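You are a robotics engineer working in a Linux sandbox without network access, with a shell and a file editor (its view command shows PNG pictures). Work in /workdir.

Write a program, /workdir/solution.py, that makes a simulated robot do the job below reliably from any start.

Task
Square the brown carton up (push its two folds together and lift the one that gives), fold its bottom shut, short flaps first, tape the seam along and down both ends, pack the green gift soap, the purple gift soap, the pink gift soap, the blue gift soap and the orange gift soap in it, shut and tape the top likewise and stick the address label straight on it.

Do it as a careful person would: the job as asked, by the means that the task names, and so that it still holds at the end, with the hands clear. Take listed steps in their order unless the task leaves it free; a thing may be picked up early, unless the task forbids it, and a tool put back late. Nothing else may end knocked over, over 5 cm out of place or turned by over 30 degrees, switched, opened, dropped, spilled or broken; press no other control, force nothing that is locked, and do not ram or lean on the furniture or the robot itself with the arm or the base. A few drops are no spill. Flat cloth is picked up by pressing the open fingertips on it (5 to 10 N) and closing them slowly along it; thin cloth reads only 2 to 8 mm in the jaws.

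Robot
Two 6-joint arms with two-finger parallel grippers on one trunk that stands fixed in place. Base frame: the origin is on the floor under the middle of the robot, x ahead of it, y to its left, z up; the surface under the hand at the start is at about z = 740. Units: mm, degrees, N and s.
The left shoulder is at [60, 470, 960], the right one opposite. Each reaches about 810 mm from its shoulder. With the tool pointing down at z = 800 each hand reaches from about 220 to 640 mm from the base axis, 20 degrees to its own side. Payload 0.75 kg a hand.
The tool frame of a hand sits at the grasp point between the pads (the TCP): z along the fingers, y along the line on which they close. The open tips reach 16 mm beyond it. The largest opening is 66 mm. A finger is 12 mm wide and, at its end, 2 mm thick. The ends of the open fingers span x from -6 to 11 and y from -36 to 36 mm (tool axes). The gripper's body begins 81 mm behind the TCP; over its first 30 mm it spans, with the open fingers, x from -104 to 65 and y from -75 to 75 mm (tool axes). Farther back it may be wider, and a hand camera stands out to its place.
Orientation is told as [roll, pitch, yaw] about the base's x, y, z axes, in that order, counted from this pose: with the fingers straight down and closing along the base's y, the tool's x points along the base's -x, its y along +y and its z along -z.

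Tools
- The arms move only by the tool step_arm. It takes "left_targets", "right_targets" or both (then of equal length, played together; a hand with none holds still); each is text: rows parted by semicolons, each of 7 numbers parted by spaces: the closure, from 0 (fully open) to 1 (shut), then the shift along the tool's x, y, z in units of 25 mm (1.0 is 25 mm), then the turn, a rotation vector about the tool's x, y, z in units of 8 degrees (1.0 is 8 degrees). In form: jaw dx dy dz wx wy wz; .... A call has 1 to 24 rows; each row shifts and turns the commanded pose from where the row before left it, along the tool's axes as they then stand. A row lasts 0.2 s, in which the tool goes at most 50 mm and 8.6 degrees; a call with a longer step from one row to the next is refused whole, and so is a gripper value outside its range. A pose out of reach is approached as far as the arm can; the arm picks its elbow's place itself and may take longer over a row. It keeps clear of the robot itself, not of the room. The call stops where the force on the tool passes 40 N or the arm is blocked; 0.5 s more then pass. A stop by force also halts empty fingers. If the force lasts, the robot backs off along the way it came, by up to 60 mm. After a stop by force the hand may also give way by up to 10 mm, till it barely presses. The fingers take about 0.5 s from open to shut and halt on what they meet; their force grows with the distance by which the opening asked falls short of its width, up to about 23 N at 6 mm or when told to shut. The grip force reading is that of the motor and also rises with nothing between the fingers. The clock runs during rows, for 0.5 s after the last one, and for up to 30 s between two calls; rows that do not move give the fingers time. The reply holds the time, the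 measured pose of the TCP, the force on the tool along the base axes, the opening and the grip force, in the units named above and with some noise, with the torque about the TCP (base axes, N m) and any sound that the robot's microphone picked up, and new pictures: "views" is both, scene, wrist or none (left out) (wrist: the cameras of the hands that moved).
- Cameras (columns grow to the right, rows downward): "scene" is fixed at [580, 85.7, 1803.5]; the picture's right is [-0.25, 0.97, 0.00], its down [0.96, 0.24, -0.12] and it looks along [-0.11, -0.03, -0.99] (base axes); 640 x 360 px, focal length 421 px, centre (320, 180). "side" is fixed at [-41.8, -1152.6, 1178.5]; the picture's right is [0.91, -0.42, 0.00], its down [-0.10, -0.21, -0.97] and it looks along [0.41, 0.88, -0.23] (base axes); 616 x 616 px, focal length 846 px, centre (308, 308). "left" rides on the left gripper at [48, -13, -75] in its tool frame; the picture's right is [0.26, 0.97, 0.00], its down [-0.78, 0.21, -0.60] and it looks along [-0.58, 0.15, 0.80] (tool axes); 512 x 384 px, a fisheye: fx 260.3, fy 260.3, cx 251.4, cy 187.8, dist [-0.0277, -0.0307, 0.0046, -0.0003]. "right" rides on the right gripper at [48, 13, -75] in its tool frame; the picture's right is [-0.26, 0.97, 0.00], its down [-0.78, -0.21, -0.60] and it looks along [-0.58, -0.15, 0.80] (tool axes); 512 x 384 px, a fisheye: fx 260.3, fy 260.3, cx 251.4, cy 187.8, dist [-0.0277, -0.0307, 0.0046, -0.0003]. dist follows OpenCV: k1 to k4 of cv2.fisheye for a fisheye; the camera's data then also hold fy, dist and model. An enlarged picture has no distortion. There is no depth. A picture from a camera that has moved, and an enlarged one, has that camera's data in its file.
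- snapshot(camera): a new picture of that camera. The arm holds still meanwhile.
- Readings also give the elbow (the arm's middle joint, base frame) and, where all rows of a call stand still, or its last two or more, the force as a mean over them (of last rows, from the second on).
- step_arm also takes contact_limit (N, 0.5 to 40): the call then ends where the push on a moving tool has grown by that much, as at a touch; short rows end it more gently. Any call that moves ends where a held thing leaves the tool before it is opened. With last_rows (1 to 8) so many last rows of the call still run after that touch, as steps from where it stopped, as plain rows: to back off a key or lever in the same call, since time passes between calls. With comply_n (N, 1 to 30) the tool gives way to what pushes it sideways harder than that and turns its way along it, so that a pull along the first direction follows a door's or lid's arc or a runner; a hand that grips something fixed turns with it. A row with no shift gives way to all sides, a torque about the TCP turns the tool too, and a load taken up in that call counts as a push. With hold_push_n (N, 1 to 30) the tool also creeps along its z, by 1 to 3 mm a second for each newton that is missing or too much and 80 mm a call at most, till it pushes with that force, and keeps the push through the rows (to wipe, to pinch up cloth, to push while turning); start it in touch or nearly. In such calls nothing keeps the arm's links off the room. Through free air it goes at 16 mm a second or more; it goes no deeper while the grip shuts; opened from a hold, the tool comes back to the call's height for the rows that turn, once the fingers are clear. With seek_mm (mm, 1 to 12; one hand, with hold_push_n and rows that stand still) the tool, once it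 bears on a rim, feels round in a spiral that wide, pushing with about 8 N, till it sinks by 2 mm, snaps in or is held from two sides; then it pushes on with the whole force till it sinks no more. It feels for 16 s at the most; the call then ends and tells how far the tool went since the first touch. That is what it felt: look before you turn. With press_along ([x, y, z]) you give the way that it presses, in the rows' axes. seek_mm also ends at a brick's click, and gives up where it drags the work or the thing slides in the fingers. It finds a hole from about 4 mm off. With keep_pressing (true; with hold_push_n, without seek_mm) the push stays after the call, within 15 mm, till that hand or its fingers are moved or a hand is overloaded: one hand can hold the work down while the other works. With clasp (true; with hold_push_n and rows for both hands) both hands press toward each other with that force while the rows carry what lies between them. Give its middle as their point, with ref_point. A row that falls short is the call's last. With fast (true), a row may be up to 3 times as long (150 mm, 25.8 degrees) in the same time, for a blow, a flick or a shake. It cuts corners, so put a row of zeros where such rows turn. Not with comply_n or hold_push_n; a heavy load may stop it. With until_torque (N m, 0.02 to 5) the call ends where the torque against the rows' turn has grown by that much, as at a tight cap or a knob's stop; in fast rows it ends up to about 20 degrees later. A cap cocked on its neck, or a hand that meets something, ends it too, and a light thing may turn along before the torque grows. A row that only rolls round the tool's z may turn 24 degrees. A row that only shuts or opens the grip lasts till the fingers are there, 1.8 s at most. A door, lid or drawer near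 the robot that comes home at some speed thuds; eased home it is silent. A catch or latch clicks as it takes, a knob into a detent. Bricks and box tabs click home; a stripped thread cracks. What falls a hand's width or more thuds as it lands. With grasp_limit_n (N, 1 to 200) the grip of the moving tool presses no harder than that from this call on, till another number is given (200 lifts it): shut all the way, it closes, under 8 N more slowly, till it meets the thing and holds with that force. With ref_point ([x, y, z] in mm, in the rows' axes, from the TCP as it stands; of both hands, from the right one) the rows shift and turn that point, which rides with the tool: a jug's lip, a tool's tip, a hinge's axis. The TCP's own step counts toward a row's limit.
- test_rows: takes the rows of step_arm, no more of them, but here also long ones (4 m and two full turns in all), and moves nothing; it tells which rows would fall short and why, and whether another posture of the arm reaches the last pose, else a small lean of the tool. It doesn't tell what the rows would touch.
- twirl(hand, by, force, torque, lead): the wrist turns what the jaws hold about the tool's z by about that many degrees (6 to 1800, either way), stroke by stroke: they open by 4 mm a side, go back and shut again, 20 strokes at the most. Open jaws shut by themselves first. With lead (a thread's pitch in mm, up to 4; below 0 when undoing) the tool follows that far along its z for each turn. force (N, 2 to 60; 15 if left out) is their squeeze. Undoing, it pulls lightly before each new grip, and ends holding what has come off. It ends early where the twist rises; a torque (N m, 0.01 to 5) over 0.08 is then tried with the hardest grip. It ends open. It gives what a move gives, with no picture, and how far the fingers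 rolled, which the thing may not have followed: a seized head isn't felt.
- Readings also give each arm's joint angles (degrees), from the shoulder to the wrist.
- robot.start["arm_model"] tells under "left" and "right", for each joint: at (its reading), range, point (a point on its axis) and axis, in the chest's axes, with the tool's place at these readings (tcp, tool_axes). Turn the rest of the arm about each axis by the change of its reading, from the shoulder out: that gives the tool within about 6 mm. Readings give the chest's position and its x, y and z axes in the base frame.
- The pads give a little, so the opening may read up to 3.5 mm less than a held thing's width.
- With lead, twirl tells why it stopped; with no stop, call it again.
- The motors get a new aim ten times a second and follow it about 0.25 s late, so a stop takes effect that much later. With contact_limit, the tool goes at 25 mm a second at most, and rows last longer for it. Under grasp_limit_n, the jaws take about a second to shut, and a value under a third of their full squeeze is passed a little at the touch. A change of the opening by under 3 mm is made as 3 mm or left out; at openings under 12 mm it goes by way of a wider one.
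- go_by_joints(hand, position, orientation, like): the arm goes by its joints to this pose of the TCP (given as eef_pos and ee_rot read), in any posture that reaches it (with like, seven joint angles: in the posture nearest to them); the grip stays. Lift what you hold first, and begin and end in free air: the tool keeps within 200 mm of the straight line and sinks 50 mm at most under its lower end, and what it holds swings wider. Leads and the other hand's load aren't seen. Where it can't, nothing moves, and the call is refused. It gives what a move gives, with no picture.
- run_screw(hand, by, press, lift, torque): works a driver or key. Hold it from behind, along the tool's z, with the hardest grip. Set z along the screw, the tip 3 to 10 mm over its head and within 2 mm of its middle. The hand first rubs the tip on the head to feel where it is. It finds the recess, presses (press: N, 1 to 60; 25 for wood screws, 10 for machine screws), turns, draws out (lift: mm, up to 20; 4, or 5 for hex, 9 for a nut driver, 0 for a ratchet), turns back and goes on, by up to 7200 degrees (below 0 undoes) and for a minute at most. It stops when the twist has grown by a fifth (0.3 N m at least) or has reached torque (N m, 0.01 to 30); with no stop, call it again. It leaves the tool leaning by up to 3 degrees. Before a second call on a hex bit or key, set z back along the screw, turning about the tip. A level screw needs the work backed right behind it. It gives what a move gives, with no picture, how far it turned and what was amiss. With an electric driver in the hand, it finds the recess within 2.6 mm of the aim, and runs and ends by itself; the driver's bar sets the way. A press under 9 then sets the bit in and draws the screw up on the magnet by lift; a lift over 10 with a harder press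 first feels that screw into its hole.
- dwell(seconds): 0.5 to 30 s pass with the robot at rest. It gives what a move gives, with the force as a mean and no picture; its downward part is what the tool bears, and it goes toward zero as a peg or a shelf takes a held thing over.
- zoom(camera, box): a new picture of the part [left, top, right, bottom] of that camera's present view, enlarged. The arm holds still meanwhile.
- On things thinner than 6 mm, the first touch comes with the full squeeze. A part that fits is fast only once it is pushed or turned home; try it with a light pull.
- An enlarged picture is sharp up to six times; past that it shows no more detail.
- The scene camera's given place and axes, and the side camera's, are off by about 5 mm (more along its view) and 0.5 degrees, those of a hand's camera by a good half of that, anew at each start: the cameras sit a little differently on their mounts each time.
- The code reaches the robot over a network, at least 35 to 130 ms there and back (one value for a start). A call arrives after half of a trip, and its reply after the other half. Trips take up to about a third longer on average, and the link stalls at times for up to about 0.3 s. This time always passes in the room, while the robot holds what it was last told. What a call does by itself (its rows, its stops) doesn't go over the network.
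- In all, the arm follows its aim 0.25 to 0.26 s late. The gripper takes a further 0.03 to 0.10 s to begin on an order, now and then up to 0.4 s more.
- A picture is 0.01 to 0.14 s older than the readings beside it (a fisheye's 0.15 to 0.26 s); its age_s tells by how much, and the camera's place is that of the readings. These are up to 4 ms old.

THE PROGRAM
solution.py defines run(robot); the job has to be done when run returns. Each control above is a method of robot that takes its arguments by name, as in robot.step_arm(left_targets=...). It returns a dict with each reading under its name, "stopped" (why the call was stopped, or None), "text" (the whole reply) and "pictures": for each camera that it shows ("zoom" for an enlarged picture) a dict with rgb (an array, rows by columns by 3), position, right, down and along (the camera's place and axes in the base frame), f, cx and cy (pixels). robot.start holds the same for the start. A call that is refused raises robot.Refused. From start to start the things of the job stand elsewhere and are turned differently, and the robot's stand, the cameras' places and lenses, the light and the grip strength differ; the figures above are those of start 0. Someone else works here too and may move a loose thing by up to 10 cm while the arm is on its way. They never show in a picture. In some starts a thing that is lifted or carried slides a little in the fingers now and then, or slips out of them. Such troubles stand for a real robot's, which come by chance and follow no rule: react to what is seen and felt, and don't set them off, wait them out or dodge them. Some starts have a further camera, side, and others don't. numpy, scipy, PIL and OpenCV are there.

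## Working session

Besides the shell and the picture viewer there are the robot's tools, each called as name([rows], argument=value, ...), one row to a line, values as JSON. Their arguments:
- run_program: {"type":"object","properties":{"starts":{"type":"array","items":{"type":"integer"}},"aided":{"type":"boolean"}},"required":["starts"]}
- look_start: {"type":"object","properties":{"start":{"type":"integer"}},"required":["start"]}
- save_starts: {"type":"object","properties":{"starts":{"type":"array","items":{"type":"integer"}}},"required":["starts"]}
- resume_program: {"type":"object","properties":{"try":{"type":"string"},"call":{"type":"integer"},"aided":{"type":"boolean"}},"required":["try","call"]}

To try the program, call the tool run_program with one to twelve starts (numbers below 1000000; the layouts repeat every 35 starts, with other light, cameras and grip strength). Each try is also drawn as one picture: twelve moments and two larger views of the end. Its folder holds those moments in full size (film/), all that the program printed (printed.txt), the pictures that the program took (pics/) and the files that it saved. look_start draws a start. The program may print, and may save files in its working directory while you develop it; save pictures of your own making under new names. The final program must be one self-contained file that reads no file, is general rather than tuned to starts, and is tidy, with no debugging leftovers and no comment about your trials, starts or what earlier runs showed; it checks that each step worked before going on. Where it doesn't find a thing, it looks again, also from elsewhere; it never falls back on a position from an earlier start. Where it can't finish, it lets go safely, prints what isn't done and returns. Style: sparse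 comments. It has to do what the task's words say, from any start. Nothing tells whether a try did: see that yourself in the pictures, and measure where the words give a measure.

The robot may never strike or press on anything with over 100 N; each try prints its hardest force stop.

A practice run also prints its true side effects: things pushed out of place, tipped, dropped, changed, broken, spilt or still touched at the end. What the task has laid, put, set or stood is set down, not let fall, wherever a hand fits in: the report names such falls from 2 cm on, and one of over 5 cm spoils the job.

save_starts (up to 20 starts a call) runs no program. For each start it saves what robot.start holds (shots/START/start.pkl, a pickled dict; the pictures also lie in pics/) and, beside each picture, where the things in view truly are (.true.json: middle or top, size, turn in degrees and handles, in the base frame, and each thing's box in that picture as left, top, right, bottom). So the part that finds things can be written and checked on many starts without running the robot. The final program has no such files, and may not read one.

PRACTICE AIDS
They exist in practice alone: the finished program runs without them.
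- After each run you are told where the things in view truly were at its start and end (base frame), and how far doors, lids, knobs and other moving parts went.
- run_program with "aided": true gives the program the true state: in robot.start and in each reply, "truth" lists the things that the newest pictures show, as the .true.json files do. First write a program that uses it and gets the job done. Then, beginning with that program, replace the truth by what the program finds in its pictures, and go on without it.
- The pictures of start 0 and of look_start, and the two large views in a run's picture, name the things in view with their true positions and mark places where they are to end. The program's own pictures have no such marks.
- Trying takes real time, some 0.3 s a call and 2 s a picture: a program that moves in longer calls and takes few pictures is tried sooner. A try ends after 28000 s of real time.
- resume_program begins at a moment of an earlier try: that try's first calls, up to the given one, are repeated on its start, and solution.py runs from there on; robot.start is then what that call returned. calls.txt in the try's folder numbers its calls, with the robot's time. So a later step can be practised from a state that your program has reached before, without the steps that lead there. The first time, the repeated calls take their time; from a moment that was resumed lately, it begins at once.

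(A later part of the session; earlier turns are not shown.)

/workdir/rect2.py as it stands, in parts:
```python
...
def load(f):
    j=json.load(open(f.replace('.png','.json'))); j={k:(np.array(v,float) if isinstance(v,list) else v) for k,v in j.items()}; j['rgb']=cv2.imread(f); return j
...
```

```bash
cd /workdir; cat src/st.py; cat dev/over.py dev/dry2.py dev/dry_extra.py dev/fake.py dev/ld.py dev/lay.py mk2.sh src/dev.py
```

```text
class Box:
    def __init__(s,x,y,dl,top):
        s.C=A(x,y,0); s.dl=dl; s.top=top; s.n=Rz(dl)@A(1,0,0); s.u=Rz(dl)@A(0,1,0)
    def at(s,a,b,z): return s.C+s.u*a+s.n*b+Z*(s.top+z)
def reach(b,h,poses,**kw):
    "goes by the joints to the first pose, in the posture that serves all of them best"
    H=b.H[h]; m,T=max(branches(h,poses,H.tip),key=lambda t:min(t[0],25)-np.abs(t[1][0]-H.gq).max()/50+4*(t[1][0][4]>0))
    if m<8: print('margin',h,m,T[0])
    return b.glide(h,T[0],**kw)
def arrive(b,h,poses,lift=24,**kw):
    "like reach, but comes down on the first pose from above, by the shoulder"
    H=b.H[h]; m,T=max(branches(h,poses,H.tip),key=lambda t:min(t[0],25)-np.abs(t[1][0]-H.gq).max()/50)
    if m<8: print('margin',h,m,T[0])
    return b.glide(h,T[0]-A(0,lift,0,0,0,0),T[0],**kw)
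def leave(b,*hs,lift=24): return b.play({h:b.arc(h,b.H[h].gq-A(0,lift,0,0,0,0)) for h in hs})
def see_box(b,top):
    b.zoom('scene',A(400,-30,top),420); t=b.truth['brown carton']; i=b.truth['inside']
    if i['t']<b.t-1.5: b.zoom('side',A(400,-30,850),500); t=b.truth['brown carton']; i=b.truth['inside']
    dl=(t['yaw']-90+(1 if top>870 else -1)*(b.truth['right wall']['now']/2-45))%180
    w=A(*t['centre']); n=Rz(dl)@A(1,0,0); C=w-n*76.5*np.sign(n@(w-A(*i['top']))); b.carton(); print('box',C,dl)
    return Box(C[0],C[1],dl,top)
def short_flaps(b,B):
    def pose(h,a,off=3):
        s=-SIDE[h]; inw=-s*B.u; l=np.interp(a,[40,100,150],[52,44,40])
        ln,lo=(15,np.interp(a,[0,80,150],[3,8,0])) if h=='right' else (10,np.interp(a,[0,90,150],[25,20,2]))
        return B.at(s*111,20,-6)+l*(inw*sn(a)+Z*cs(a))+off*(-inw*cs(a)+Z*sn(a)),frame(-Z+tn(ln)*B.n+tn(lo)*inw,B.u)
    for h in SIDE:
        H=b.H[h]; H.tip=TIP; H.jaw=1; X,R=pose(h,0,30)
        reach(b,h,[(X-B.n*70*(h=='right')+Z*45-B.u*20*SIDE[h],R)]+[pose(h,a) for a in (0,60,150)]); b.go(h,(X,))
    b.follow({h:[pose(h,a) for a in np.linspace(0,150,11)] for h in SIDE},tol=5)
    b.call('dwell',seconds=6)
    b.both(*[[pose(h,a)+(None,O) for a in (140,120,100,80,60)] for h in SIDE])
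    b.both([(b.L.gX+Z*80+B.u*40,)],[(b.R.gX+Z*75-B.u*15-B.n*20,aim(B.dl,62))])
def long_flaps(b,B):
    def pose(h,a,off=3):
        s=-SIDE[h]; inw=-s*B.n; l=np.interp(a,[30,85],[58,48])
        return B.at(20,s*77,-2)+l*(inw*sn(a)+Z*cs(a))+off*(-inw*cs(a)+Z*sn(a)),aim(B.dl+(30 if h=='right' else 225),38)
    for h in SIDE:
        X,R=pose(h,0,25 if B.top>870 else 42); reach(b,h,[(X+Z*70-SIDE[h]*(B.n+B.u)*20,R),(X,R),pose(h,85)]); b.go(h,(X,))
    b.follow({h:[pose(h,a) for a in np.linspace(-5,85,9)[1:]] for h in SIDE},tol=5)
    b.call('dwell',seconds=5)
    b.both(*[[pose(h,a)+(None,O) for a in (80,60,40)] for h in SIDE])
    b.both([(b.L.gX+Z*50+B.u*30,)],[(b.R.gX+Z*40-B.n*60-B.u*60,)])
def hold(b,B):
    R=aim(B.dl-90,48); reach(b,'left',[(B.at(92,0,90),R),(B.at(92,0,0),R)])
    b.go('left',(B.at(92,0,70),R,0)); b.follow({'left':[(B.at(92,0,z),R) for z in (45,30,15,5)]},tries=2)
    b.move('left',(B.at(92,0,0),None,None,A(0,0,-16))); b.show('hold','left')
GUN=np.column_stack([A(sn(35),0,cs(35)),A(0,-1,0),A(cs(35),0,-sn(35))]); ROLLER=A(118,28,162)
def take_gun(b,hp,yaw):
    H=b.R; H.tip=O; G=Rz(yaw); R=rv(G[:,0],-6)@aim(yaw,72,180); P=hp+G@A(42,0,4); H.jaw=.4
    def at(a): return P+G@A(190*(1-cs(a)),0,190*sn(a))
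    reach(b,'right',[(P+Z*200,aim(yaw,80))]); reach(b,'right',[(P+Z*130,R),(P,R)])
    b.go('right',(P+Z*50,)); b.go('right',(P,),v=40); b.show('at gun','right')
    b.grip('right',1,rows=8,grasp_limit_n=15); H.load=.4
    b.move('right',*[(at(a),) for a in (15,28,40)],(at(40)+Z*15,),v=60); b.grip('right',1,rows=5,grasp_limit_n=200); b.move('right',(at(40)+Z*95,))
    H.tip=ROLLER; b.v['G']=GUN
def gun_pose(B,a,z,th,ck=0,c=0): return B.at(a,c,z),gunR(B.dl+90,th)@Ry(ck)@GUN.T
def put_gun(b,hp,yaw):
    H=b.R; H.tip=O; G=Rz(yaw); R=aim(yaw,72,180); P=hp+G@A(34,12,0)
    m,T=branches('right',[(P+Z*220,R),(P,R)],O)[0]
    b.glide('right',A(10,0,90,0,60,-60),T[0])
    def at(a): return P+G@A(192*(1-cs(a)),0,192*sn(a))
    b.go('right',(at(37)+Z*25,)); b.move('right',(at(37),),(at(33),),v=30)
    b.grip('right',1,rows=3,grasp_limit_n=9); H.load=.2
    b.move('right',*[(at(a),) for a in (26,18,9,0)],v=30)
    H.load=0; b.grip('right',.45,rows=4,grasp_limit_n=200); b.move('right',(P-R[:,2]*60+Z*30,),(P+Z*200,aim(yaw,80,180)))
def clasp_pose(c,dl,roll,back=0,el=13):
    "the right hand's open tips steer the carton by a long wall; the left hand's tip is the counter-point"
    n=Rz(dl)@A(1,0,0); az=np.degrees(np.arctan2(*(c-shoulder('left'))[1::-1]))
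    return (c+n*(77+back),aim(dl+180+np.clip(wrap(az-dl-180),-25,25),el)),(c-n*(79+back),rv(n,roll)@aim(dl,el))
def carry(b,c0,dl0,c1,dl1,r0=0,r1=0):
    def pose(t,up=0,back=0):
        c=c0+(c1-c0)*t
        if r0!=r1: c[2]=740+(c0[2]-740)*cs(90*t)+(c1[2]-740)*sn(90*t)+up
        return clasp_pose(c,dl0+(dl1-dl0)*t,r0+(r1-r0)*t,back),Rz(dl0+(dl1-dl0)*t)@A(7,0,0)
    way=[pose(0)]+[pose(t,22) for t in np.linspace(0,1,10)]+[pose(1,-2)]
    b.both(*[[p] for p in pose(0,0,12)[0]]); b.trim(*SIDE)
    b.both(*[[way[0][0][i]+(None,way[0][1]*(2*i-1))] for i in (0,1)],v=25)
    b.play({h:b.line(h,[p[i]+(None,F*(2*i-1)) for p,F in way[1:]],n=2) for i,h in enumerate(SIDE)}); b.grip('right',0,rows=1); b.show('carried')
    b.both(*[[pose(1,-2,3)[0][i]+(None,O),pose(1,0,30)[0][i]] for i in (0,1)],v=50)
def take_up(b,c,dl,c1,dl1):
    for i,h in enumerate(SIDE):
        H=b.H[h]; H.tip=TIP; H.jaw=1-i; arrive(b,h,[clasp_pose(c,dl,0,50)[i],clasp_pose(c,dl,0)[i]]+[clasp_pose(c1,dl1,r)[i] for r in (0,-90,0,90)],lift=30)
def flip(b,B,P):
    c=B.at(0,0,-48); m=A(P[0]-24,P[1],853); take_up(b,c,B.dl,m,90)
    carry(b,c,B.dl,m,90,0,-90); b.zoom('side',m,600); b.carton(); mark(b)
    m=m+A(24,0,0)
    b.both(*[[clasp_pose(m,90,r,30)[i] for r in (0,90)] for i in (0,1)])
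    carry(b,m,90,A(*P,812),90,90,0); b.zoom('side',m,600)
    b.both(*[[p] for p in clasp_pose(A(*P,830),90,0,60)]); leave(b,*SIDE,lift=40)
SLOTS=[(-52,20,0),(52,20,0),(0,0,0),(-50,18,30),(50,18,30)]
def stretch(h,p,R): return np.linalg.norm(p-199.7*R[:,2]-shoulder(h))
def pack(b,B,c,yaw,slot):
    H=b.L; H.tip=O; a,lean,z=slot; P=A(c[0],c[1],777); out=unit((P-shoulder('left'))*[1,1,0])
    def cost(o): R=aim(o[0],o[1])@rv([1,0,0],o[2]); return 10*max(stretch('left',P,R)-562,0)+75-o[1]+2*abs(o[2])-5*R[:,2]@out+3*R[1,2]*5
    az,el,sd=min([(k,e,s) for k in (yaw,yaw+180) for e in (75,68,62,56) for s in (0,8,-8,15,-15,22,-22)],key=cost); R=aim(az,el)@rv([1,0,0],sd); print(az,el,sd)
    Q=B.at(a,-22,0); Q[2]=748+z+29*cs(lean)+25*sn(lean)+5+39*sn(75-el); RQ=lambda e:rv(B.n,lean*np.sign(a))@aim(B.dl+180,e)
    far=max(stretch('left',P,R)-500,0); over=(P+Z*100-out*far*.4,R); high=(P+Z*175-out*far*.8,R)
    way=[high,(Q+Z*(955-Q[2]),RQ(60)),(Q+Z*(892-Q[2]),RQ(73)),(Q+Z*30,RQ(75))]
    H.jaw=0; reach(b,'left',[over,(P,R)]+way,v=220)
    b.go('left',(P+Z*35,)); b.go('left',(P,),v=50); b.grip('left',1,rows=6,grasp_limit_n=12); H.load=.11; b.show('grip','left')
    b.move('left',(P+Z*45,),*way[:2],v=150); b.trim('left'); b.move('left',*way[2:]); b.move('left',(Q,),v=50); b.show('in','left'); b.zoom('scene',B.at(0,0,40),300)
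    b.grip('left',.11,rows=3); H.load=0; b.move('left',(Q-H.gR[:,2]*20,),*way[2:0:-1]); b.carton()
def splay(b,B):
    def pose(h,t,l=44):
        s=-SIDE[h]; M=rv(B.u,s*np.interp(t,[0,1,2,3],[0,62,-20,10] if h=='left' else [0,58,30,30]))
        return B.at(45,s*76.5,-2)+M@Z*l,M@aim(B.dl-90,86)
    for h in SIDE:
        H=b.H[h]; H.tip=O; H.jaw=.3; arrive(b,h,[pose(h,0,115)]+[pose(h,t) for t in (0,.5,1,1.5,2)],lift=10)
    b.trim(*SIDE); b.both(*[[pose(h,0)] for h in SIDE]); b.trim(*SIDE)
    b.play({h:[pose(h,0)+(1,O)]*4 for h in SIDE},grasp_limit_n=200); b.show('grip')
    b.play({h:b.line(h,[pose(h,t) for t in np.linspace(0,1,9)[1:]],n=2) for h in SIDE}); b.call('dwell',seconds=2); b.zoom('side',B.at(0,0,40),500); b.carton(); b.show('out')
    b.play({h:b.line(h,[pose(h,t) for t in np.linspace(1,2,10)[1:]],n=2) for h in SIDE}); b.call('dwell',seconds=2); b.zoom('side',B.at(0,0,40),500); b.carton(); b.play({h:b.line(h,[pose(h,t) for t in (2.3,2.6,3)],n=2) for h in SIDE})
    b.play({h:[pose(h,3)+(.45,O)]*3 for h in SIDE}); b.both(*[[pose(h,3,115)] for h in SIDE]); leave(b,*SIDE,lift=15)
def drag(b,B,T):
    H=b.L; H.tip=O; H.jaw=.35
    def pose(t,z=36):
        dl=B.dl+(T.dl-B.dl)*t; return B.at(111.5,0,z)*(1-t)+T.at(111.5,0,z)*t,aim(dl+180,80)
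    way=[pose(t) for t in np.linspace(0,1,7)]
    arrive(b,'left',[pose(0,110)]+way,lift=10); b.trim('left'); b.go('left',way[0]); b.grip('left',1,rows=4,grasp_limit_n=200); b.show('grip','left')
    b.move('left',*way[1:],v=50,w=15); b.follow({'left':way[-1:]},tol=2.5); b.show('dragged','left')
    b.move('left',(None,None,.35,O)); b.grip('left',.35,rows=2); b.move('left',pose(1,110)); leave(b,'left',lift=25)
def top_flaps(b,B):
    def pose(h,a,c=None,roll=0):
        s=-SIDE[h]; inw=-s*B.u; l=np.interp(a,[40,98],[48,58 if h=='right' else 38]); off=np.interp(a,[-20,0,90],[25,8,2])
        X=B.at(s*111.5,0,-6)+l*(inw*sn(max(a,0))+Z*cs(max(a,0)))+off*(-inw*cs(a)+Z*sn(a))
        if h=='right': return X+B.n*(25 if c is None else c),frame(-Z+tn(15)*B.n+tn(np.interp(a,[0,80],[3,8]))*inw,B.u)
        return X+B.n*(44 if c is None else c),aim(B.dl-90,40,roll)
    b.R.tip=TIP; b.R.jaw=1; b.L.tip=A(0,-33,16); b.L.jaw=0
    for h in SIDE:
        X,R=pose(h,-20); reach(b,h,[(X+Z*70-B.n*70*(h=='right'),R)]+[pose(h,a) for a in (0,50,98)]+[pose(h,98,-30,40)]); b.go(h,(X,))
    look=lambda t:(b.zoom('scene',B.at(0,0,20),300),b.carton(),b.show(t,'left'),mark(b))
    b.follow({h:[pose(h,a) for a in np.linspace(0,98,7)] for h in SIDE},tol=5); look('short')
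    b.move('right',pose('right',93)+(None,O),pose('right',93,-20),pose('right',102,-20)+(None,A(0,0,-15)))
    b.follow({'left':[pose('left',95,c,r) for c,r in ((46,25),(46,50),(40,65),(25,65),(10,65),(-3,65))]},tol=6,tries=2); look('tipped'); b.L.tip=A(0,33,16)
    def over(a):
        h=62*cs(a); roll=np.degrees(np.arcsin(min((h+2)/50.6,.9)))
        return B.at(74-42*sn(roll),74-62*sn(a),h),aim(B.dl-90,40,roll)
    for aa in ((50,60,70),(80,89)):
        b.follow({'left':[over(a) for a in aa]},tol=6,tries=2); look('tipped')
def last_flap(b,B):
    def pose(a,off=3):
        l=np.interp(a,[30,85],[60,48])
        return B.at(45,-77,-2)+l*(B.n*sn(a)+Z*cs(a))+off*(-B.n*cs(a)+Z*sn(a)),aim(B.dl+30,38)
    H=b.L; b.move('left',(None,aim(B.dl-90,40,-20),None,-Z*5),(B.at(45,42,2),),v=60); X=H.gX-H.gR[:,1]*33; H.tip=TIP
    b.play({'left':[(X+(B.at(45,42,0)-X)*t,H.gR,t,H.push) for t in np.linspace(0,1,7)[1:]]}); b.move('left',(None,aim(B.dl-90,45),None,-Z*16)); b.show('braced','left')
    X,R=pose(-32,20); b.move('right',(b.R.gX+Z*20,None,None,O),(b.R.gX+Z*110,),(X+Z*90,)); reach(b,'right',[(X+Z*70-B.u*20,R),(X,R),pose(85)]); b.go('right',(X,)); b.zoom('side',B.at(0,0,20),400); b.carton(); mark(b)
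    for aa in ((-30,-15,0),(15,30),(45,60,75,86)):
        b.follow({'right':[pose(a) for a in aa]},tol=6); b.zoom('side',B.at(0,0,20),400); b.carton(); b.show('fold')
    b.call('dwell',seconds=5); mark(b)
    b.both([(B.at(55,55,30),None,None,O),(B.at(60,70,70),)],[pose(a)+(None,O) for a in (80,60,40)]); H.tip=TIP
    b.both([(b.L.gX+Z*30+B.u*30,)],[(b.R.gX+Z*40-B.n*60-B.u*60,)])
def tape(b,B,ck=12):
    H=b.R; u,n=B.u,B.n
    def P(a,z,th,F=O):
        d=np.array([np.interp(th,[-45,0,55],k) for k in ([-5,-1,0],[3,8,14],[-17,-6,3])]); X,R=gun_pose(B,a-d[0],z-d[2],th,ck,-d[1]); return X,R,None,F
    def look(tag,size=300): gunlook(b,B.at(0,0,0),B.dl,tag,size); print('   wd %.0f'%stretch('right',H.p,H.R),H.q); mark(b)
    S=[P(-160,60,-20),P(-128,-52,-45),P(0,12,0),P(125,-55,55)]
    m,T=branches('right',[p[:2] for p in S],H.tip)[0]; print(m,T)
    b.play({'right':b.arc('right',A(10,0,90,0,60,-60),T[0])}); b.trim('right'); b.snap('left'); look('upright',500)
    b.go('right',P(-145,-15,-40),P(-145,-46,-52)); look('near')
    b.move('right',P(-127,-46,-52,u*4),v=20); look('wall'); b.move('right',P(-126,-25,-52,u*4),v=20); print('-25')
    b.move('right',P(-126,-8,-52,u*4),v=20); print('-8'); b.move('right',P(-124,6,-46,u*4),P(-116,16,-38,u*3),P(-104,16,-30,u*2),v=20); b.snap('left'); look('edge')
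    b.move('right',P(-98,12,-28,-Z*5),P(-40,12,-12,-Z*7),P(35,12,0,-Z*7),v=30); look('top')
    b.move('left',(b.L.gX,None,None,O),(B.at(105,20,35),))
    b.L.jaw=1; b.swing('left',B.at(50,70,40),aim(B.dl+215,48)); b.go('left',(B.at(10,58,20),)); b.move('left',(B.at(10,58,0),None,None,-Z*14),v=30)
    b.move('right',P(95,12,28,-Z*7),v=30); b.move('right',P(115,14,38,-Z*3),P(134,10,45),P(134,-16,55),v=20); look('low')
    b.move('right',P(125,-16,55,-u*4),P(125,-55,55,-u*4),v=20); look('wall')
    b.move('right',P(125,-55,42,-u*4),v=20,w=15); look('cut')
    b.move('right',(H.gX+u*25,None,None,O),v=30); b.move('right',(H.gX+Z*130,))
    b.both([(b.L.gX+Z*40,None,None,O),(b.L.gX+Z*90+u*60+n*40,)],[gun_pose(B,0,90,0,12)]); mark(b)
def take_label(b,c,ps,el=14):
    H=b.R; H.tip=O; R=frame(aim(ps+75,el)[:,2],Z); P=c+Rz(ps)@A(-49,-24,2); d=R[:,2]
    H.jaw=.65; reach(b,'right',[(P-d*60+Z*150,R),(P,R)]); print(H.q)
    b.go('right',(P-d*50,)); b.go('right',(P,),v=40); b.grip('right',1,rows=5)
    b.move('right',(P+Z*20,),(P+Z*70-Rz(ps)@A(10,0,0),),v=30); b.move('right',(P+Z*170,))
    H.tip=R.T@(c-P); return R.T@Rz(ps)
# ---- development overlay (not part of the final program)
import pickle as _pk, os as _os, json as _js, time as _tm, traceback as _tb
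np.set_printoptions(precision=1, suppress=True, linewidth=170)
class Dev:
    n=0; truth={}; t=0; t0=_tm.time(); tag=''; meta=None
_call=Rig.call
def _logged(self,tool,**k):
    Dev.n+=1; f=getattr(self.robot,tool)
    class P:
        Refused=self.robot.Refused
        def __getattr__(s,name):
            def g(**kw):
                r=f(**kw); Dev.t=r.get('time_s',Dev.t)
                for t in r.get('truth',None) or []: Dev.truth[t['name'].replace('brown carton ','')]=dict(t,t=Dev.t,n=Dev.n)
                for cam,p in (r.get('pictures') or {}).items():
                    _os.makedirs('shot',exist_ok=True)
                    _pk.dump(dict({a:b for a,b in p.items() if a!='rgb'},png=cv2.imencode('.png',p['rgb'][...,::-1])[1],camera=kw.get('camera'),truth=r.get('truth'),tag=Dev.tag,meta=Dev.meta),open(f'shot/{Dev.n:04d}.pkl','wb'))
                for ln in r['text'].split('\n'):
                    if tool!='test_rows' and any(w in ln for w in('short by','heard')): print(f'#{Dev.n} NOTE',ln[:150])
                if r['stopped']: print(f'#{Dev.n} STOP',r['stopped'][:130])
                return r
            return g
    robot=self.robot; self.robot=P()
    try: return _call(self,tool,**k)
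    finally: self.robot=robot
Rig.call=_logged
"kinematic dry run of the job over layouts: python3 dry2.py [-v] layouts..."
from ld import *
from lay import layout
from fake import Fake
import traceback,os
G=code(*sorted(f for f in os.listdir('/workdir/f') if f.endswith('.py'))); globals().update(G)
B=pickle.load(open('/workdir/dev/bounds.pkl','rb'))
def bounds(i):
    E,c,a=B[i]; lx=layout(i)['label'][0]
    if i in (9,16,17,21,34): E=min((208,258,308),key=lambda e:abs(lx-e-118)); c=(E+(355 if i==34 else 378),c[1],740)
    return E,Thing(vec(*c),a)
G['SAG'][:]=0; G['STICTION'][:]=0; G['STICTION_LOADED'][:]=0; G['STIFFNESS'][:]*=1e3
class Dry(Job):
    stage=''
    def look(s,expected=None,**k):
        if expected is not None and not hasattr(s,'edge'): expected=Carton(LYING,s.L['c'],s.L['yaw']+90,2)
        s.rig.carton=expected or s.carton; s.rig.tuck(); return s.carton
    def find_label(s,*a): return Thing(vec(*s.L['label'],824),s.L.get('lyaw',-90)+90)
    def find_gun(s): return Thing(s.label.at(0,109,-46),s.label.angle)
    def find_soaps(s): return {k:Thing(vec(*c,779),y) for k,(c,y) in s.L['soaps'].items()}
Eye.survey=lambda s:None
def feel(s,reach,way=-UP): z=752 if s.side<0 else 741.5; s.move(To(level(s.at,z))); return s.at
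Arm.feel=feel
_read=Arm.read
def read(s,r):
    _read(s,r); s.gap=getattr(s.rig,'gap',s.gap)
Arm.read=read
GAPS=dict(stand_up=3,take_gun=21,splay=3,drag=3,pack=49,take_label=.5)
def wrapstage(n):
    f=getattr(Job,n)
    def g(s,*a,**k):
        old=s.stage; s.stage=n; s.rig.gap=GAPS.get(n,getattr(s.rig,'gap',0)); r=f(s,*a,**k); s.stage=old; return r
    setattr(Dry,n,g)
ST='slide pin lift_fold stand_up fold_short_flaps fold_long_flaps hold_shut take_gun run_tape put_gun clasp splay pack drag fold_top_short fold_first_long fold_last_long take_label lay_label press_label'.split()
for n in ST:
    if hasattr(Job,n): wrapstage(n)
if os.path.exists('/workdir/dev/dry_extra.py'): exec(open('/workdir/dev/dry_extra.py').read())
V='-v' in sys.argv; ids=[int(a) for a in sys.argv[1:] if a[0]!='-'] or range(35)
for i in ids:
    r=Fake(i,G); j=Dry(r); j.L=layout(i); G['find_bounds']=lambda *a:bounds(i); W={}
    def watch(h,q):
        a=r.A[h]; p,R,(P,_)=a.forward(q); o=p+HAND_OUTLINE@R.T; w=W.setdefault((j.stage,h[0]),[0,999,999,999,999])
        low=o[o[:,2]<839]; w[0]=max(w[0],norm(P[3]-P[0])); w[1]=min(w[1],margin(q)); w[2]=min(w[2],abs(q[4]))
        w[3]=min(w[3],low[:,0].min()-185 if len(low) else 999); w[4]=min(w[4],((o[:,2]-740)*.45-j.rig.card.ahead(o)).min())
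    r.watch=watch; msg=''
    try:
        for step in STEPS: step(j) if callable(step) else getattr(j,step)()
    except Trouble as t: msg=f'FAIL {j.stage}: {t}'+(traceback.format_exc() if V else '')
    bad=[f"{k[0][:12]}.{k[1]}:"+','.join(n+f'{v:.0f}' for n,v,b in zip(('w','m','s','deck','card'),w,(w[0]>564,w[1]<3,w[2]<6,w[3]<0,w[4]<5)) if b or V) for k,w in W.items() if V or w[0]>564 or w[1]<3 or w[2]<6 or w[3]<0 or w[4]<5]
    print(i,f't{r.t:.0f}',('\n  ' if V else ' ').join(bad),msg)
STEPS='survey square stand_up fold_bottom tape'.split()
"kinematic stand-in for the robot"
import pickle,numpy as np,json
from scipy.spatial.transform import Rotation as Rot
R0=np.diag([-1.,1,-1])
class Fake:
    class Refused(Exception): pass
    def __init__(s,i,G):
        s.start=pickle.load(open(f'/workdir/shots/{i}/start.pkl','rb')); s.G=G; s.t=0; s.n=0; s.pics=0; s.i=i
        class Rg: robot=s
        s.A={h:G['Arm'](Rg,h) for h in ('left','right')}; s.q={h:a.q for h,a in s.A.items()}; s.jaw={h:0 for h in s.A}; s.watch=None
        for a in s.A.values(): a.tip=np.zeros(3)
    def reply(s,**k):
        s.n+=1; r=dict(stopped=None,text='',time_s=s.t,**k)
        for h,a in s.A.items():
            q=s.q[h]; q=q+s.G['SAG']*a.gravity(q); p,R,_=a.forward(q)
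            r.update({h+'_eef_pos':p,h+'_ee_rot':Rot.from_matrix(R@R0).as_euler('xyz',True),h+'_finger_gap':66*(1-s.jaw[h]),h+'_joint angles':np.insert(q,2,0)})
        return r
    def step_arm(s,**k):
        for h,a in s.A.items():
            if h+'_targets' not in k: continue
            rows=np.array([[float(v) for v in r.split()] for r in k[h+'_targets'].split(';')]); assert len(rows)<=24
            p,R,_=a.forward(s.q[h])
            for r in rows:
                assert np.linalg.norm(r[1:4])*25<=50 and np.linalg.norm(r[4:])*8<=8.6,r
                p=p+R@r[1:4]*25; R=R@Rot.from_rotvec(np.radians(r[4:]*8)).as_matrix(); s.q[h]=a.track([s.G['To'](p,R)],s.q[h])[0]; s.jaw[h]=r[0]
                if s.watch: s.watch(h,s.q[h])
        s.t+=.2*len(rows)+.7; return s.reply()
    def go_by_joints(s,hand,position,orientation,like):
        s.q[hand]=np.delete(like,2); s.t+=1.5; return s.reply()
    def dwell(s,seconds): s.t+=seconds; return s.reply()
    def zoom(s,camera,box): s.pics+=1; return s.reply(pictures={'zoom':s.start['pictures'][camera]},truth=json.load(open(f'/workdir/shots/{s.i}/pics/000_scene.true.json'))['things']+json.load(open(f'/workdir/shots/{s.i}/pics/000_side.true.json'))['things'])
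    def snapshot(s,camera): s.pics+=1; return s.reply(pictures={camera:s.start['pictures'][camera]})
    def test_rows(s,**k): return s.reply()
import sys,glob,pickle,numpy as np,cv2
def code(*names):
    G={}
    exec(compile(''.join(open('/workdir/f/'+n).read() for n in names),'sol','exec'),G); return G
def shot(f):
    d=pickle.load(open(f,'rb')); d['rgb']=cv2.imdecode(d['png'],1)[...,::-1].copy(); d['file']=f; return d
def sheet(ims,cols,out='/workdir/v/a.png'):
    h=max(i.shape[0] for i in ims); w=max(i.shape[1] for i in ims); ims=[cv2.copyMakeBorder(i,0,h-i.shape[0],0,w-i.shape[1],0) for i in ims]
    while len(ims)%cols: ims.append(ims[0]*0)
    cv2.imwrite(out,np.vstack([np.hstack(ims[i:i+cols]) for i in range(0,len(ims),cols)])[...,::-1])
np.set_printoptions(precision=1,suppress=True,linewidth=170)
def old(run,n):
    import json
    f=f'/workdir/runs/{run}_start20/pics/{n:03d}_zoom'; d=json.load(open(f+'.json')); d['rgb']=cv2.imread(f+'.png')[...,::-1].copy(); return d
def draw(G,pic,quads,im=None,col=(0,255,255),txt=None):
    im=pic.rgb.copy() if im is None else im; E=G['Edges'].__new__(G['Edges']); E.picture=pic
    a,b,t=E.visible(quads); c=quads.reshape(-1,3)
    for p in pic.pixel(c[a]+(c[b]-c[a])*t): cv2.circle(im,(int(round(p[0])),int(round(p[1]))),1,col,-1)
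    if txt: cv2.putText(im,txt,(102,16),0,.55,(255,255,0),2)
    return im
def overviews():
    import json
    O={}
    for s in (30,5,13,22):
        f=f'/workdir/runs/104_start{s}/pics/'; n=sorted(glob.glob(f+'*scene.png'))[1][:-4]; d=json.load(open(n+'.json')); d['rgb']=cv2.imread(n+'.png')[...,::-1].copy(); O[s]=d
    for r in sorted(glob.glob('/workdir/runs/1*_start*')):
        for f in sorted(glob.glob(r+'/shot/000*.pkl')):
            d=shot(f)
            if d['camera']=='scene' and d['f']<500: O[int(r.split('start')[1])]=d; break
    return O
import os; os.path.exists('/workdir/v/a.png') and os.remove('/workdir/v/a.png')
import json,pickle,numpy as np
def things(i):
    T={}
    for c in ['scene','left','right','side']:
        try:
            for t in json.load(open(f'/workdir/shots/{i}/pics/000_{c}.true.json'))['things']: T.setdefault(t['name'],t)
        except FileNotFoundError: pass
    return T
COL='green purple pink blue orange'.split()
def Rz(d):
    c,s=np.cos(np.radians(d)),np.sin(np.radians(d)); return np.array([[c,-s],[s,c]])
def layout(i):
    T=things(i); L={}
    if 'brown carton' in T: L['c']=np.array(T['brown carton']['centre'][:2]); L['yaw']=T['brown carton']['yaw']
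    elif 'brown carton back wall' in T:
        t=T['brown carton back wall']; a=t['axis']; L['yaw']=np.degrees(np.arctan2(a[1],a[0]))%360-270; L['c']=np.array(t['centre'][:2])-Rz(L['yaw'])@[150,0]
    if 'address label' in T: L['label']=np.array(T['address label']['centre'][:2]); L['lyaw']=T['address label']['yaw']
    if 'red tape gun' in T:
        L['gun']=np.array(T['red tape gun']['handles'][0][:2]); L['gyaw']=T['red tape gun']['yaw']
        L.setdefault('label',L['gun']-[-6,109])
    L['soaps']={k:(np.array(T[k+' gift soap']['centre'][:2]),T[k+' gift soap']['yaw']) for k in COL if k+' gift soap' in T}
    for k in T:
        if 'card' in k: L['card']=T[k]['centre']
    return L
def corners(c,yaw,e0,e1,w):
    return np.array([c+Rz(yaw)@[e,s*w] for e in (e0,e1) for s in (-1,1)])
if __name__=='__main__':
    for i in range(35):
        L=layout(i); s=np.vstack([corners(c,y,-39,39,25) for c,y in L['soaps'].values()]); K=corners(L['c'],L['yaw'],-110,260,121)
        lab=L.get('label',np.array([np.nan]*2))
        print(f"{i:2} c {L['c'][0]:4.0f} {L['c'][1]:4.0f} yaw {L['yaw']:4.0f} xmin {K[:,0].min():4.0f} xmax {K[:,0].max():4.0f} ymin {K[:,1].min():4.0f} ymax {K[:,1].max():4.0f} | lab {lab[0]:4.0f} {lab[1]:4.0f} Y0 {lab[1]+196:4.0f} | soap ymin {s[:,1].min():4.0f} x {s[:,0].min():4.0f} {s[:,0].max():4.0f} n{len(L['soaps'])} room {s[:,1].min()-lab[1]-196:4.0f}",L.get('card',''),L.get('gyaw',''))
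#!/bin/bash
cd /workdir; cat "$@" > solution.py; python3 -m py_compile solution.py
import pickle,os,glob
KEEP='load cp cR gp gR gq lean bias jaw push tip'.split()
def begin(robot,frm=None):
    "frm: (run dir, call) when resumed"
    b=Bot(robot)
    if frm:
        S=pickle.load(open(f'/workdir/runs/{frm[0]}/state.pkl','rb'))
        b.n=frm[1]; b.log={k:v for k,v in S['log'].items() if k<=b.n}; b.cams=S['cams']; b.v={}
        if b.n in b.log and 'v' in b.log[b.n]:
            for h,H in b.H.items(): H.__dict__.update(b.log[b.n][h])
            b.v=pickle.loads(b.log[b.n]['v']); b.truth=dict(b.log[b.n]['truth'],**b.truth)
        else: print('no mark')
    else:
        b.log={}; b.cams=robot.start['pictures']; b.v={}
    return b
def mark(b,tag=''):
    b.log[b.n]={h:{k:getattr(H,k) for k in KEEP} for h,H in b.H.items()}; b.log[b.n]['v']=pickle.dumps(b.v); b.log[b.n]['truth']=dict(b.truth)
    pickle.dump({'log':b.log,'cams':b.cams,'hist':b.hist},open('state.pkl','wb')); print('MARK',b.n,tag,'t',b.t)
def gunR(azd,th):
    d=Rz(azd)@A(1,0,0)
    gx=-Z*cs(th)-d*sn(th); gy=-d*cs(th)+Z*sn(th)
    return np.column_stack([gx,gy,np.cross(gx,gy)])
def true_gun(b):
    from scipy.optimize import least_squares
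    g=b.truth['red tape gun']; hp=A(*g['handles'][0]); d=A(*g['centre'])-hp; G0=b.R.R@b.v['G']
    def f(r):
        G=rvec(r)@G0; return np.r_[G@A(93.5,17.5,0)-d,2*(np.degrees(np.arccos(G[2,2]))-g['tilt']),.01*r]
    G=rvec(least_squares(f,O+.01).x)@G0
    return hp+G@A(232.5,-33,0),G,rotvec(G0.T@G)
def gunlook(b,C,dl,tag,size=330,at=None):
    H=b.R; b.zoom('side',H.X+Z*40 if at is None else at,size); X,G,r=true_gun(b); M=Rz(dl).T
    f=lambda v:(M@v)[[1,0,2]]
    print(b.n,tag,'unz read',f(H.X-C),'true',f(X-C),'tilt %.0f cock %.0f'%(np.degrees(np.arctan2(-f(G[:,0])[0],-G[2,0])),np.degrees(np.arcsin(f(G[:,0])[1]))),'push',f(H.push),'res',f(b.resist(H)),'F',f(H.F),'gap',H.gap)
```

```bash
cd /workdir/dev; nproc; time (for g in "0 1 2 3 4 5 6 7 8" "9 10 11 12 13 14 15 16 17" "18 19 20 21 22 23 24 25 26" "27 28 29 30 31 32 33 34"; do python3 dry2.py $g > /tmp/d_${g%% *}.txt 2>&1 & done; wait); cat /tmp/d_0.txt /tmp/d_9.txt /tmp/d_18.txt /tmp/d_27.txt | cut -c1-330; python3 lay.py | cut -c1-125
```

```text
2
0 t139 .r:w579 stand_up.r:w584 FAIL fold_short_flaps: the right hand cannot reach [ 562. -148. 1010.] and on
1 t320 run_tape.r:w571 
2 t318 .r:w583 fold_short_f.r:w567 
3 t315 .r:w573 fold_short_f.r:w578 run_tape.r:w581 
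4 t317 .r:w599 stand_up.r:w568 fold_short_f.r:w586 run_tape.r:w594 
5 t139 .r:w592 stand_up.r:w585 FAIL fold_short_flaps: the right hand cannot reach [ 562. -147. 1010.] and on
6 t139 stand_up.r:w584 FAIL fold_short_flaps: the right hand cannot reach [ 562. -148. 1010.] and on
7 t139 .r:w600 stand_up.r:w590 FAIL fold_short_flaps: the right hand cannot reach [ 512.  -75. 1010.] and on
8 t316 .r:w583 stand_up.r:w567 fold_short_f.r:w585 run_tape.r:w592 
9 t139 .r:w596 stand_up.r:w584 FAIL fold_short_flaps: the right hand cannot reach [ 562. -148. 1010.] and on
10 t319 fold_short_f.r:w567 
11 t139 .r:w583 stand_up.r:w604 FAIL fold_short_flaps: the right hand cannot reach [ 562. -112. 1010.] and on
12 t318 fold_short_f.r:w567 
13 t319 fold_short_f.r:w567 
14 t140 .r:w589 stand_up.r:w603 FAIL fold_short_flaps: the right hand cannot reach [ 562. -113. 1010.] and on
15 t319 .r:w586 run_tape.r:w571 
16 t287 .r:w604 run_tape.r:w585 FAIL run_tape: the right hand cannot reach [205.  71. 982.]
17 t285 .r:w584 stand_up.r:w578 fold_short_f.r:w595 run_tape.r:w583 FAIL run_tape: the right hand cannot reach [255.  81. 982.]
18 t319 .r:w586 run_tape.r:w571 
19 t92 lift_fold.r:w578 FAIL stand_up: the right hand cannot reach [301.  85. 975.] and on
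20 t316 .r:w577 fold_short_f.r:w567 
21 t316 .r:w587 fold_short_f.r:w575 run_tape.r:w576 
22 t140 .r:w601 stand_up.r:w601 FAIL fold_short_flaps: the right hand cannot reach [ 562. -117. 1010.] and on
23 t316 .r:w570 stand_up.r:w566 fold_short_f.r:w584 run_tape.r:w591 
24 t318 .r:w588 run_tape.r:w581 
25 t316 .r:w587 run_tape.r:w597 
26 t3  FAIL : the right hand cannot reach [282.  55. 955.]
27 t323 .r:w569 pin.l:deck-3 lift_fold.l:deck-6 run_tape.r:w571 
28 t139 stand_up.r:w584 FAIL fold_short_flaps: the right hand cannot reach [ 562. -148. 1010.] and on
29 t321 pin.l:deck-17 lift_fold.l:deck-20 run_tape.r:w571 
30 t320 .r:w572 run_tape.r:w574 
31 t3  FAIL : the right hand cannot reach [352.  20. 958.]
32 t317 .r:w576 pin.l:deck-8 lift_fold.l:deck-7 run_tape.r:w585,card-5 
33 t3  FAIL : the right hand cannot reach [351.  19. 956.]
34 t317 .r:w595 fold_short_f.r:w567 
 0 c  495   65 yaw  -90 xmin  374 xmax  616 ymin -195 ymax  175 | lab  435 -421 Y0 -225 | soap ymin  214 x  417  641 n5 room 
 1 c  351   13 yaw  -88 xmin  226 xmax  481 ymin -251 ymax  127 | lab  325 -515 Y0 -319 | soap ymin  141 x  442  634 n5 room 
 2 c  445   83 yaw -113 xmin  232 xmax  599 ymin -204 ymax  232 | lab  410 -429 Y0 -233 | soap ymin  272 x  395  631 n5 room 
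 3 c  445   65 yaw  -90 xmin  324 xmax  566 ymin -195 ymax  175 | lab  362 -396 Y0 -200 | soap ymin  209 x  299  501 n5 room 
 4 c  445  102 yaw -100 xmin  281 xmax  583 ymin -175 ymax  231 | lab  380 -380 Y0 -184 | soap ymin  308 x  305  535 n5 room 
 5 c  496   58 yaw -104 xmin  316 xmax  640 ymin -224 ymax  194 | lab  421 -417 Y0 -221 | soap ymin  233 x  358  607 n5 room 
 6 c  459    7 yaw  -76 xmin  315 xmax  639 ymin -275 ymax  143 | lab  417 -476 Y0 -280 | soap ymin  189 x  545  745 n5 room 
 7 c  411  112 yaw  -91 xmin  285 xmax  534 ymin -150 ymax  224 | lab  374 -345 Y0 -149 | soap ymin  273 x  331  527 n5 room 
 8 c  486   84 yaw  -88 xmin  361 xmax  616 ymin -180 ymax  198 | lab  390 -383 Y0 -187 | soap ymin  275 x  300  542 n5 room 
 9 c  451   45 yaw  -80 xmin  313 xmax  615 ymin -232 ymax  174 | lab  423 -426 Y0 -230 | soap ymin  226 x  418  609 n5 room 
10 c  452  -69 yaw  -92 xmin  324 xmax  577 ymin -333 ymax   45 | lab  366 -528 Y0 -332 | soap ymin  138 x  306  534 n5 room 
11 c  453   93 yaw  -80 xmin  315 xmax  617 ymin -184 ymax  222 | lab  446 -379 Y0 -183 | soap ymin  300 x  394  628 n5 room 
12 c  466  -22 yaw  -97 xmin  314 xmax  600 ymin -295 ymax  102 | lab  376 -502 Y0 -306 | soap ymin  150 x  313  558 n5 room 
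13 c  408  -11 yaw  -96 xmin  259 xmax  540 ymin -283 ymax  112 | lab  368 -500 Y0 -304 | soap ymin  139 x  348  583 n5 room 
14 c  474   97 yaw  -85 xmin  344 xmax  617 ymin -173 ymax  217 | lab  418 -384 Y0 -188 | soap ymin  274 x  372  584 n5 room 
15 c  406   13 yaw  -77 xmin  263 xmax  582 ymin -268 ymax  147 | lab  343 -479 Y0 -283 | soap ymin  193 x  391  633 n5 room 
16 c  411   90 yaw  -88 xmin  286 xmax  541 ymin -174 ymax  204 | lab  327 -374 Y0 -178 | soap ymin  281 x  286  516 n5 room 
17 c  477  109 yaw  -88 xmin  352 xmax  607 ymin -155 ymax  223 | lab  367 -367 Y0 -171 | soap ymin  283 x  318  563 n5 room 
18 c  345   71 yaw  -87 xmin  218 xmax  479 ymin -195 ymax  187 | lab  331 -425 Y0 -229 | soap ymin  248 x  363  589 n5 room 
19 c  474  137 yaw  -92 xmin  344 xmax  599 ymin -127 ymax  251 | lab  430 -325 Y0 -129 | soap ymin  317 x  377  609 n5 room 
20 c  478   74 yaw  -85 xmin  348 xmax  621 ymin -196 ymax  194 | lab  372 -438 Y0 -242 | soap ymin  255 x  409  646 n5 room 
21 c  414   74 yaw  -94 xmin  275 xmax  542 ymin -194 ymax  192 | lab  371 -405 Y0 -209 | soap ymin  227 x  359  599 n5 room 
22 c  441  105 yaw  -68 xmin  288 xmax  651 ymin -181 ymax  252 | lab  419 -387 Y0 -191 | soap ymin  300 x  499  745 n5 room 
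23 c  462   94 yaw  -92 xmin  332 xmax  587 ymin -170 ymax  208 | lab  364 -383 Y0 -187 | soap ymin  264 x  309  550 n5 room 
24 c  362   89 yaw  -76 xmin  218 xmax  542 ymin -193 ymax  225 | lab  318 -402 Y0 -206 | soap ymin  253 x  351  576 n5 room 
25 c  398  137 yaw  -85 xmin  268 xmax  541 ymin -133 ymax  257 | lab  331 -388 Y0 -192 | soap ymin  285 x  362  587 n5 room 
26 c  401  159 yaw  -66 xmin  246 xmax  617 ymin -128 ymax  309 | lab  365 -337 Y0 -141 | soap ymin  315 x  330  584 n5 room 
27 c  356  -56 yaw  -88 xmin  231 xmax  486 ymin -320 ymax   58 | lab  335 -521 Y0 -325 | soap ymin  147 x  265  499 n5 room 
28 c  466  -43 yaw -102 xmin  294 xmax  607 ymin -322 ymax   90 | lab  438 -535 Y0 -339 | soap ymin  130 x  403  648 n5 room 
29 c  423  -14 yaw  -90 xmin  302 xmax  544 ymin -274 ymax   96 | lab  318 -480 Y0 -284 | soap ymin  180 x  257  482 n5 room 
30 c  351   55 yaw -100 xmin  187 xmax  489 ymin -222 ymax  184 | lab  329 -418 Y0 -222 | soap ymin  248 x  279  528 n5 room 
31 c  412  133 yaw  -71 xmin  262 xmax  611 ymin -152 ymax  276 | lab  385 -371 Y0 -175 | soap ymin  295 x  523  716 n5 room 
32 c  394   62 yaw  -86 xmin  266 xmax  533 ymin -206 ymax  180 | lab  319 -400 Y0 -204 | soap ymin  212 x  261  464 n5 room 
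33 c  475  168 yaw  -76 xmin  331 xmax  655 ymin -114 ymax  304 | lab  416 -311 Y0 -115 | soap ymin  338 x  382  578 n5 room 
34 c  422   12 yaw  -82 xmin  287 xmax  578 ymin -262 ymax  138 | lab  365 -435 Y0 -239 | soap ymin  213 x  285  490 n5 room 
real	0m23.314s
user	0m44.169s
sys	0m0.485s
```

```bash
cd /workdir; for r in 102 103; do f=$(ls runs/${r}_start20/*.py | head -1); echo "== $f"; awk '/^def run/,0' $f; tail -12 runs/${r}_start20/printed.txt | cut -c1-220; done; cat dev/x3.py; cd dev; python3 - <<'E'
import pickle
B=pickle.load(open('bounds.pkl','rb'))
print([(i,int(B[i][0]),int(B[i][1][0]),int(B[i][2])) for i in range(35)])
E
```

```text
== runs/102_start20/solution.py
def run(robot):
    b=begin(robot,('100_start20',649)); B=Box(398.8,-72.4,51,835); H=b.R; L=b.L; G=b.v['LG']
    def look(tag):
        b.zoom('side',B.at(0,-20,10),300); t=b.truth['address label']; d=A(*t['centre'])-B.at(0,0,0)
        print(b.n,tag,'age %.0f'%(b.t-t['t']),A(d@B.u,d@B.n,d[2]),t['yaw']-B.dl,t['tilt'],t['foot_top_z'],'gap',H.gap,'err',H.X-H.gX,L.X-L.gX); mark(b)
    
    RQ=Rz(B.dl-90)@G.T; H.tip=O; Q=B.at(49,-35-24,0); up=lambda a:rv(B.n,-a)@RQ
    R=aim(-62,46); L.tip=TIP; L.jaw=1; reach(b,'left',[(B.at(-25,30,70),R),(B.at(-25,-30,0),R)])
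    b.go('right',(Q+Z*45,up(10))); b.go('right',(Q+Z*28,),v=30); b.go('right',(Q+Z*14,),v=30); look('14')
    b.go('left',(B.at(-25,-32,30),)); b.move('left',(B.at(-25,-32,0),None,None,-Z*8),v=30); look('pinned')
    b.grip('right',.85,rows=3); look('open'); b.move('right',(H.gX-H.gR[:,2]*25,),v=20); look('out')
    b.move('right',(H.gX-H.gR[:,2]*25,),v=30); b.move('right',(H.gX+Z*60,)); look('away'); b.zoom('scene',B.at(0,0,0),220)
    b.move('left',(L.gX+Z*40,None,None,O),(B.at(0,90,80),)); look('free'); b.zoom('scene',B.at(0,0,0),220)
657 14 age 0 [  2.2 -39.9  13. ] -182.0 15 [834.0, 861.0] gap 0.1 err [0.  0.5 1.3] [-3.  -1.7 -0.2]
MARK 657  t 942.1
662 pinned age 0 [  3.  -40.5  13. ] -182.0 26 [834.0, 861.0] gap 0.1 err [0.4 0.3 1.1] [0.  0.8 5.6]
MARK 662  t 947.2
664 open age 0 [  3.  -40.5  12. ] -182.0 25 [834.0, 860.0] gap 8.0 err [0.3 1.3 5. ] [0.1 0.6 5.5]
MARK 664  t 948.5
666 out age 0 [  4.5 -41.8   7. ] -182.0 12 [834.0, 849.0] gap 10.2 err [ 2.7 -0.3 -1.5] [0.  0.3 5.6]
MARK 666  t 950.6
669 away age 0 [  4.5 -41.8   6. ] -182.0 12 [834.0, 848.0] gap 10.2 err [ 1.6 -0.2 -1.4] [0.  0.2 5.7]
MARK 669  t 953.7
672 free age 0 [  5.3 -42.4   0. ] -182.0 0 [834.0, 835.0] gap 10.2 err [ 0.6  0.1 -1.1] [-0.7  1.3 -2.4]
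MARK 672  t 956.7
== runs/103_start20/solution.py
def run(robot):
    b=begin(robot,('102_start20',672)); B=Box(398.8,-72.4,51,835); H=b.R; L=b.L
    def look(tag):
        b.zoom('side',B.at(0,-20,10),240); t=b.truth['address label']; d=A(*t['centre'])-B.at(0,0,0)
        print(b.n,tag,'age %.0f'%(b.t-t['t']),A(d@B.u,d@B.n,d[2]),t['yaw']-B.dl,t['tilt'],t['foot_top_z'],'err',H.X-H.gX,H.F); b.carton()
    b.move('left',(B.at(30,200,100),))
    b.move('right',(H.gX+Z*90,)); H.tip=TIP; H.jaw=1; R=aim(B.dl,72); reach(b,'right',[(B.at(0,-42,90),R),(B.at(0,-42,0),R)])
    b.go('right',(B.at(-10,-50,15),)); b.move('right',(B.at(-10,-50,0),None,None,-Z*7),v=30); look('down')
    for way in ([(55,-50)],[(55,-30),(-45,-30)],[(-45,-10),(55,-10)],[(55,-70),(-45,-70),(-45,-50),(0,-50)]):
        b.move('right',*[(B.at(a,c,0),) for a,c in way],v=50); look('wipe')
    b.move('right',(H.gX+Z*60,None,None,O),(B.at(0,-150,100),)); look('free'); b.zoom('scene',B.at(0,0,0),200); mark(b)
#682 carton rw=88 lw=88 bw=92 lb=90 bb=90 lt=90 rt=90 ft=90 bt=90 C[447.0, -13.0, 787.0] y-40 t90
684 wipe age 0 [ 31.4 -40.4   1. ] -185.0 0 [834.0, 837.0] err [10.9 -6.1  3.7] [-1.5 -9.   8.2]
#684 carton rw=88 lw=88 bw=92 lb=90 bb=90 lt=90 rt=90 ft=90 bt=90 C[434.0, 0.0, 787.0] y-43 t90
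686 wipe age 0 [  9.9 -25.5   1. ] -184.0 0 [834.0, 837.0] err [-10.8  13.3   3.9] [-10.   -2.5   8.4]
#686 carton rw=88 lw=88 bw=92 lb=90 bb=90 lt=90 rt=90 ft=90 bt=90 C[458.0, -2.0, 787.0] y-42 t90
688 wipe age 0 [ 33.3 -11.    1. ] -185.0 0 [834.0, 837.0] err [14.1 -8.3  3.6] [-1.5 -9.8  9. ]
#688 carton rw=88 lw=88 bw=92 lb=90 bb=90 lt=90 rt=90 ft=90 bt=90 C[450.0, 24.0, 787.0] y-43 t90
691 wipe age 0 [-12.6 -34.3   1. ] -163.0 0 [835.0, 837.0] err [ 8.8 -6.4  3.8] [8.4 3.6 1.9]
#691 carton rw=88 lw=88 bw=92 lb=90 bb=90 lt=90 rt=90 ft=90 bt=90 C[433.0, 2.0, 787.0] y-21 t90
693 free age 0 [-12.6 -34.3   1. ] -163.0 0 [835.0, 837.0] err [0.5 1.7 0.7] [ 6.8  8.2 -1.3]
#693 carton rw=88 lw=88 bw=92 lb=90 bb=90 lt=90 rt=90 ft=90 bt=90 C[432.0, 2.0, 787.0] y-21 t90
MARK 694  t 991.6
def run(robot):
    rig=Rig(robot); eye=Eye(rig); L,R=rig.arms
    for a in rig.arms: a.jump(a.q,a.q)
    rig.tuck(); Dev.tag='over'; eye.overview(); T=Dev.truth
    w=T['brown carton']; c=vec(*w['centre']); e=heading(w['yaw'])
    Dev.tag='flat'; eye.close_up(c+e*75,460)
    Dev.tag='gun'; eye.close_up(vec(*T['address label']['centre'])+vec(70,70,-30),380)
    Dev.tag='soap'; eye.close_up(vec(*T['soap board']['centre']),360)
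    for a in rig.arms:
        for q in Eye.SHOWN:
            Dev.tag='tips'; Dev.meta=a; 
            a.row=a.row._replace(jaw=0); a.glide(a.route(vec(*q))); a.grip(0,rows=1); Dev.meta=dict(arm=a.name,q=a.q)
            data=eye.zoom(a.at,190); px=find_fingertips(Picture(data,eye.error),*a.forward(a.q)[:2])
            if px is not None: eye.sights.append((a,a.q,data,px)); r=eye.refit()
        log=[]
        for el,da in ((70,0),(47,25),(47,-25)):
            P=level(c+e*(150 if a is R else -30),775); P[0]=min(P[0],430); p=To(P,aim(bearing(P-a.shoulder)+da*a.side,el),1)
            a.travel(p.by(UP*20),p,p.by(-UP*30)); a.go(p.by(-UP*8)); X=a.feel(30); log.append((a.q,X)); a.shift(UP*40)
        print(a.name,len(eye.sights),'zero',a.zero,'touch',[round(x[2],1) for _,x in log]); _pk.dump(log,open(a.name+'.pkl','wb'))
        rig.tuck(a)
    print('cam',eye.error,'res',np.abs(r).mean().round(2),np.abs(r).max().round(1),Dev.t)
[(0, 308, 684, 0), (1, 208, 592, 0), (2, 258, 608, 4), (3, 258, 624, -2), (4, 258, 626, 6), (5, 308, 666, 2), (6, 308, 694, 0), (7, 258, 638, 0), (8, 258, 644, 1), (9, 208, 684, 1), (10, 258, 638, 0), (11, 308, 690, 0), (12, 258, 648, 0), (13, 258, 648, 0), (14, 308, 652, -3), (15, 208, 586, 0), (16, 208, 472, 0), (17, 208, 728, 0), (18, 208, 604, 0), (19, 308, 700, 0), (20, 258, 636, 0), (21, 258, 476, 0), (22, 308, 690, 3), (23, 258, 630, 0), (24, 208, 600, 0), (25, 208, 586, 0), (26, 258, 636, 2), (27, 208, 572, 0), (28, 308, 696, 0), (29, 208, 564, 9), (30, 208, 586, 0), (31, 258, 642, 0), (32, 208, 562, -8), (33, 308, 640, 5), (34, 208, 558, 7)]
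```

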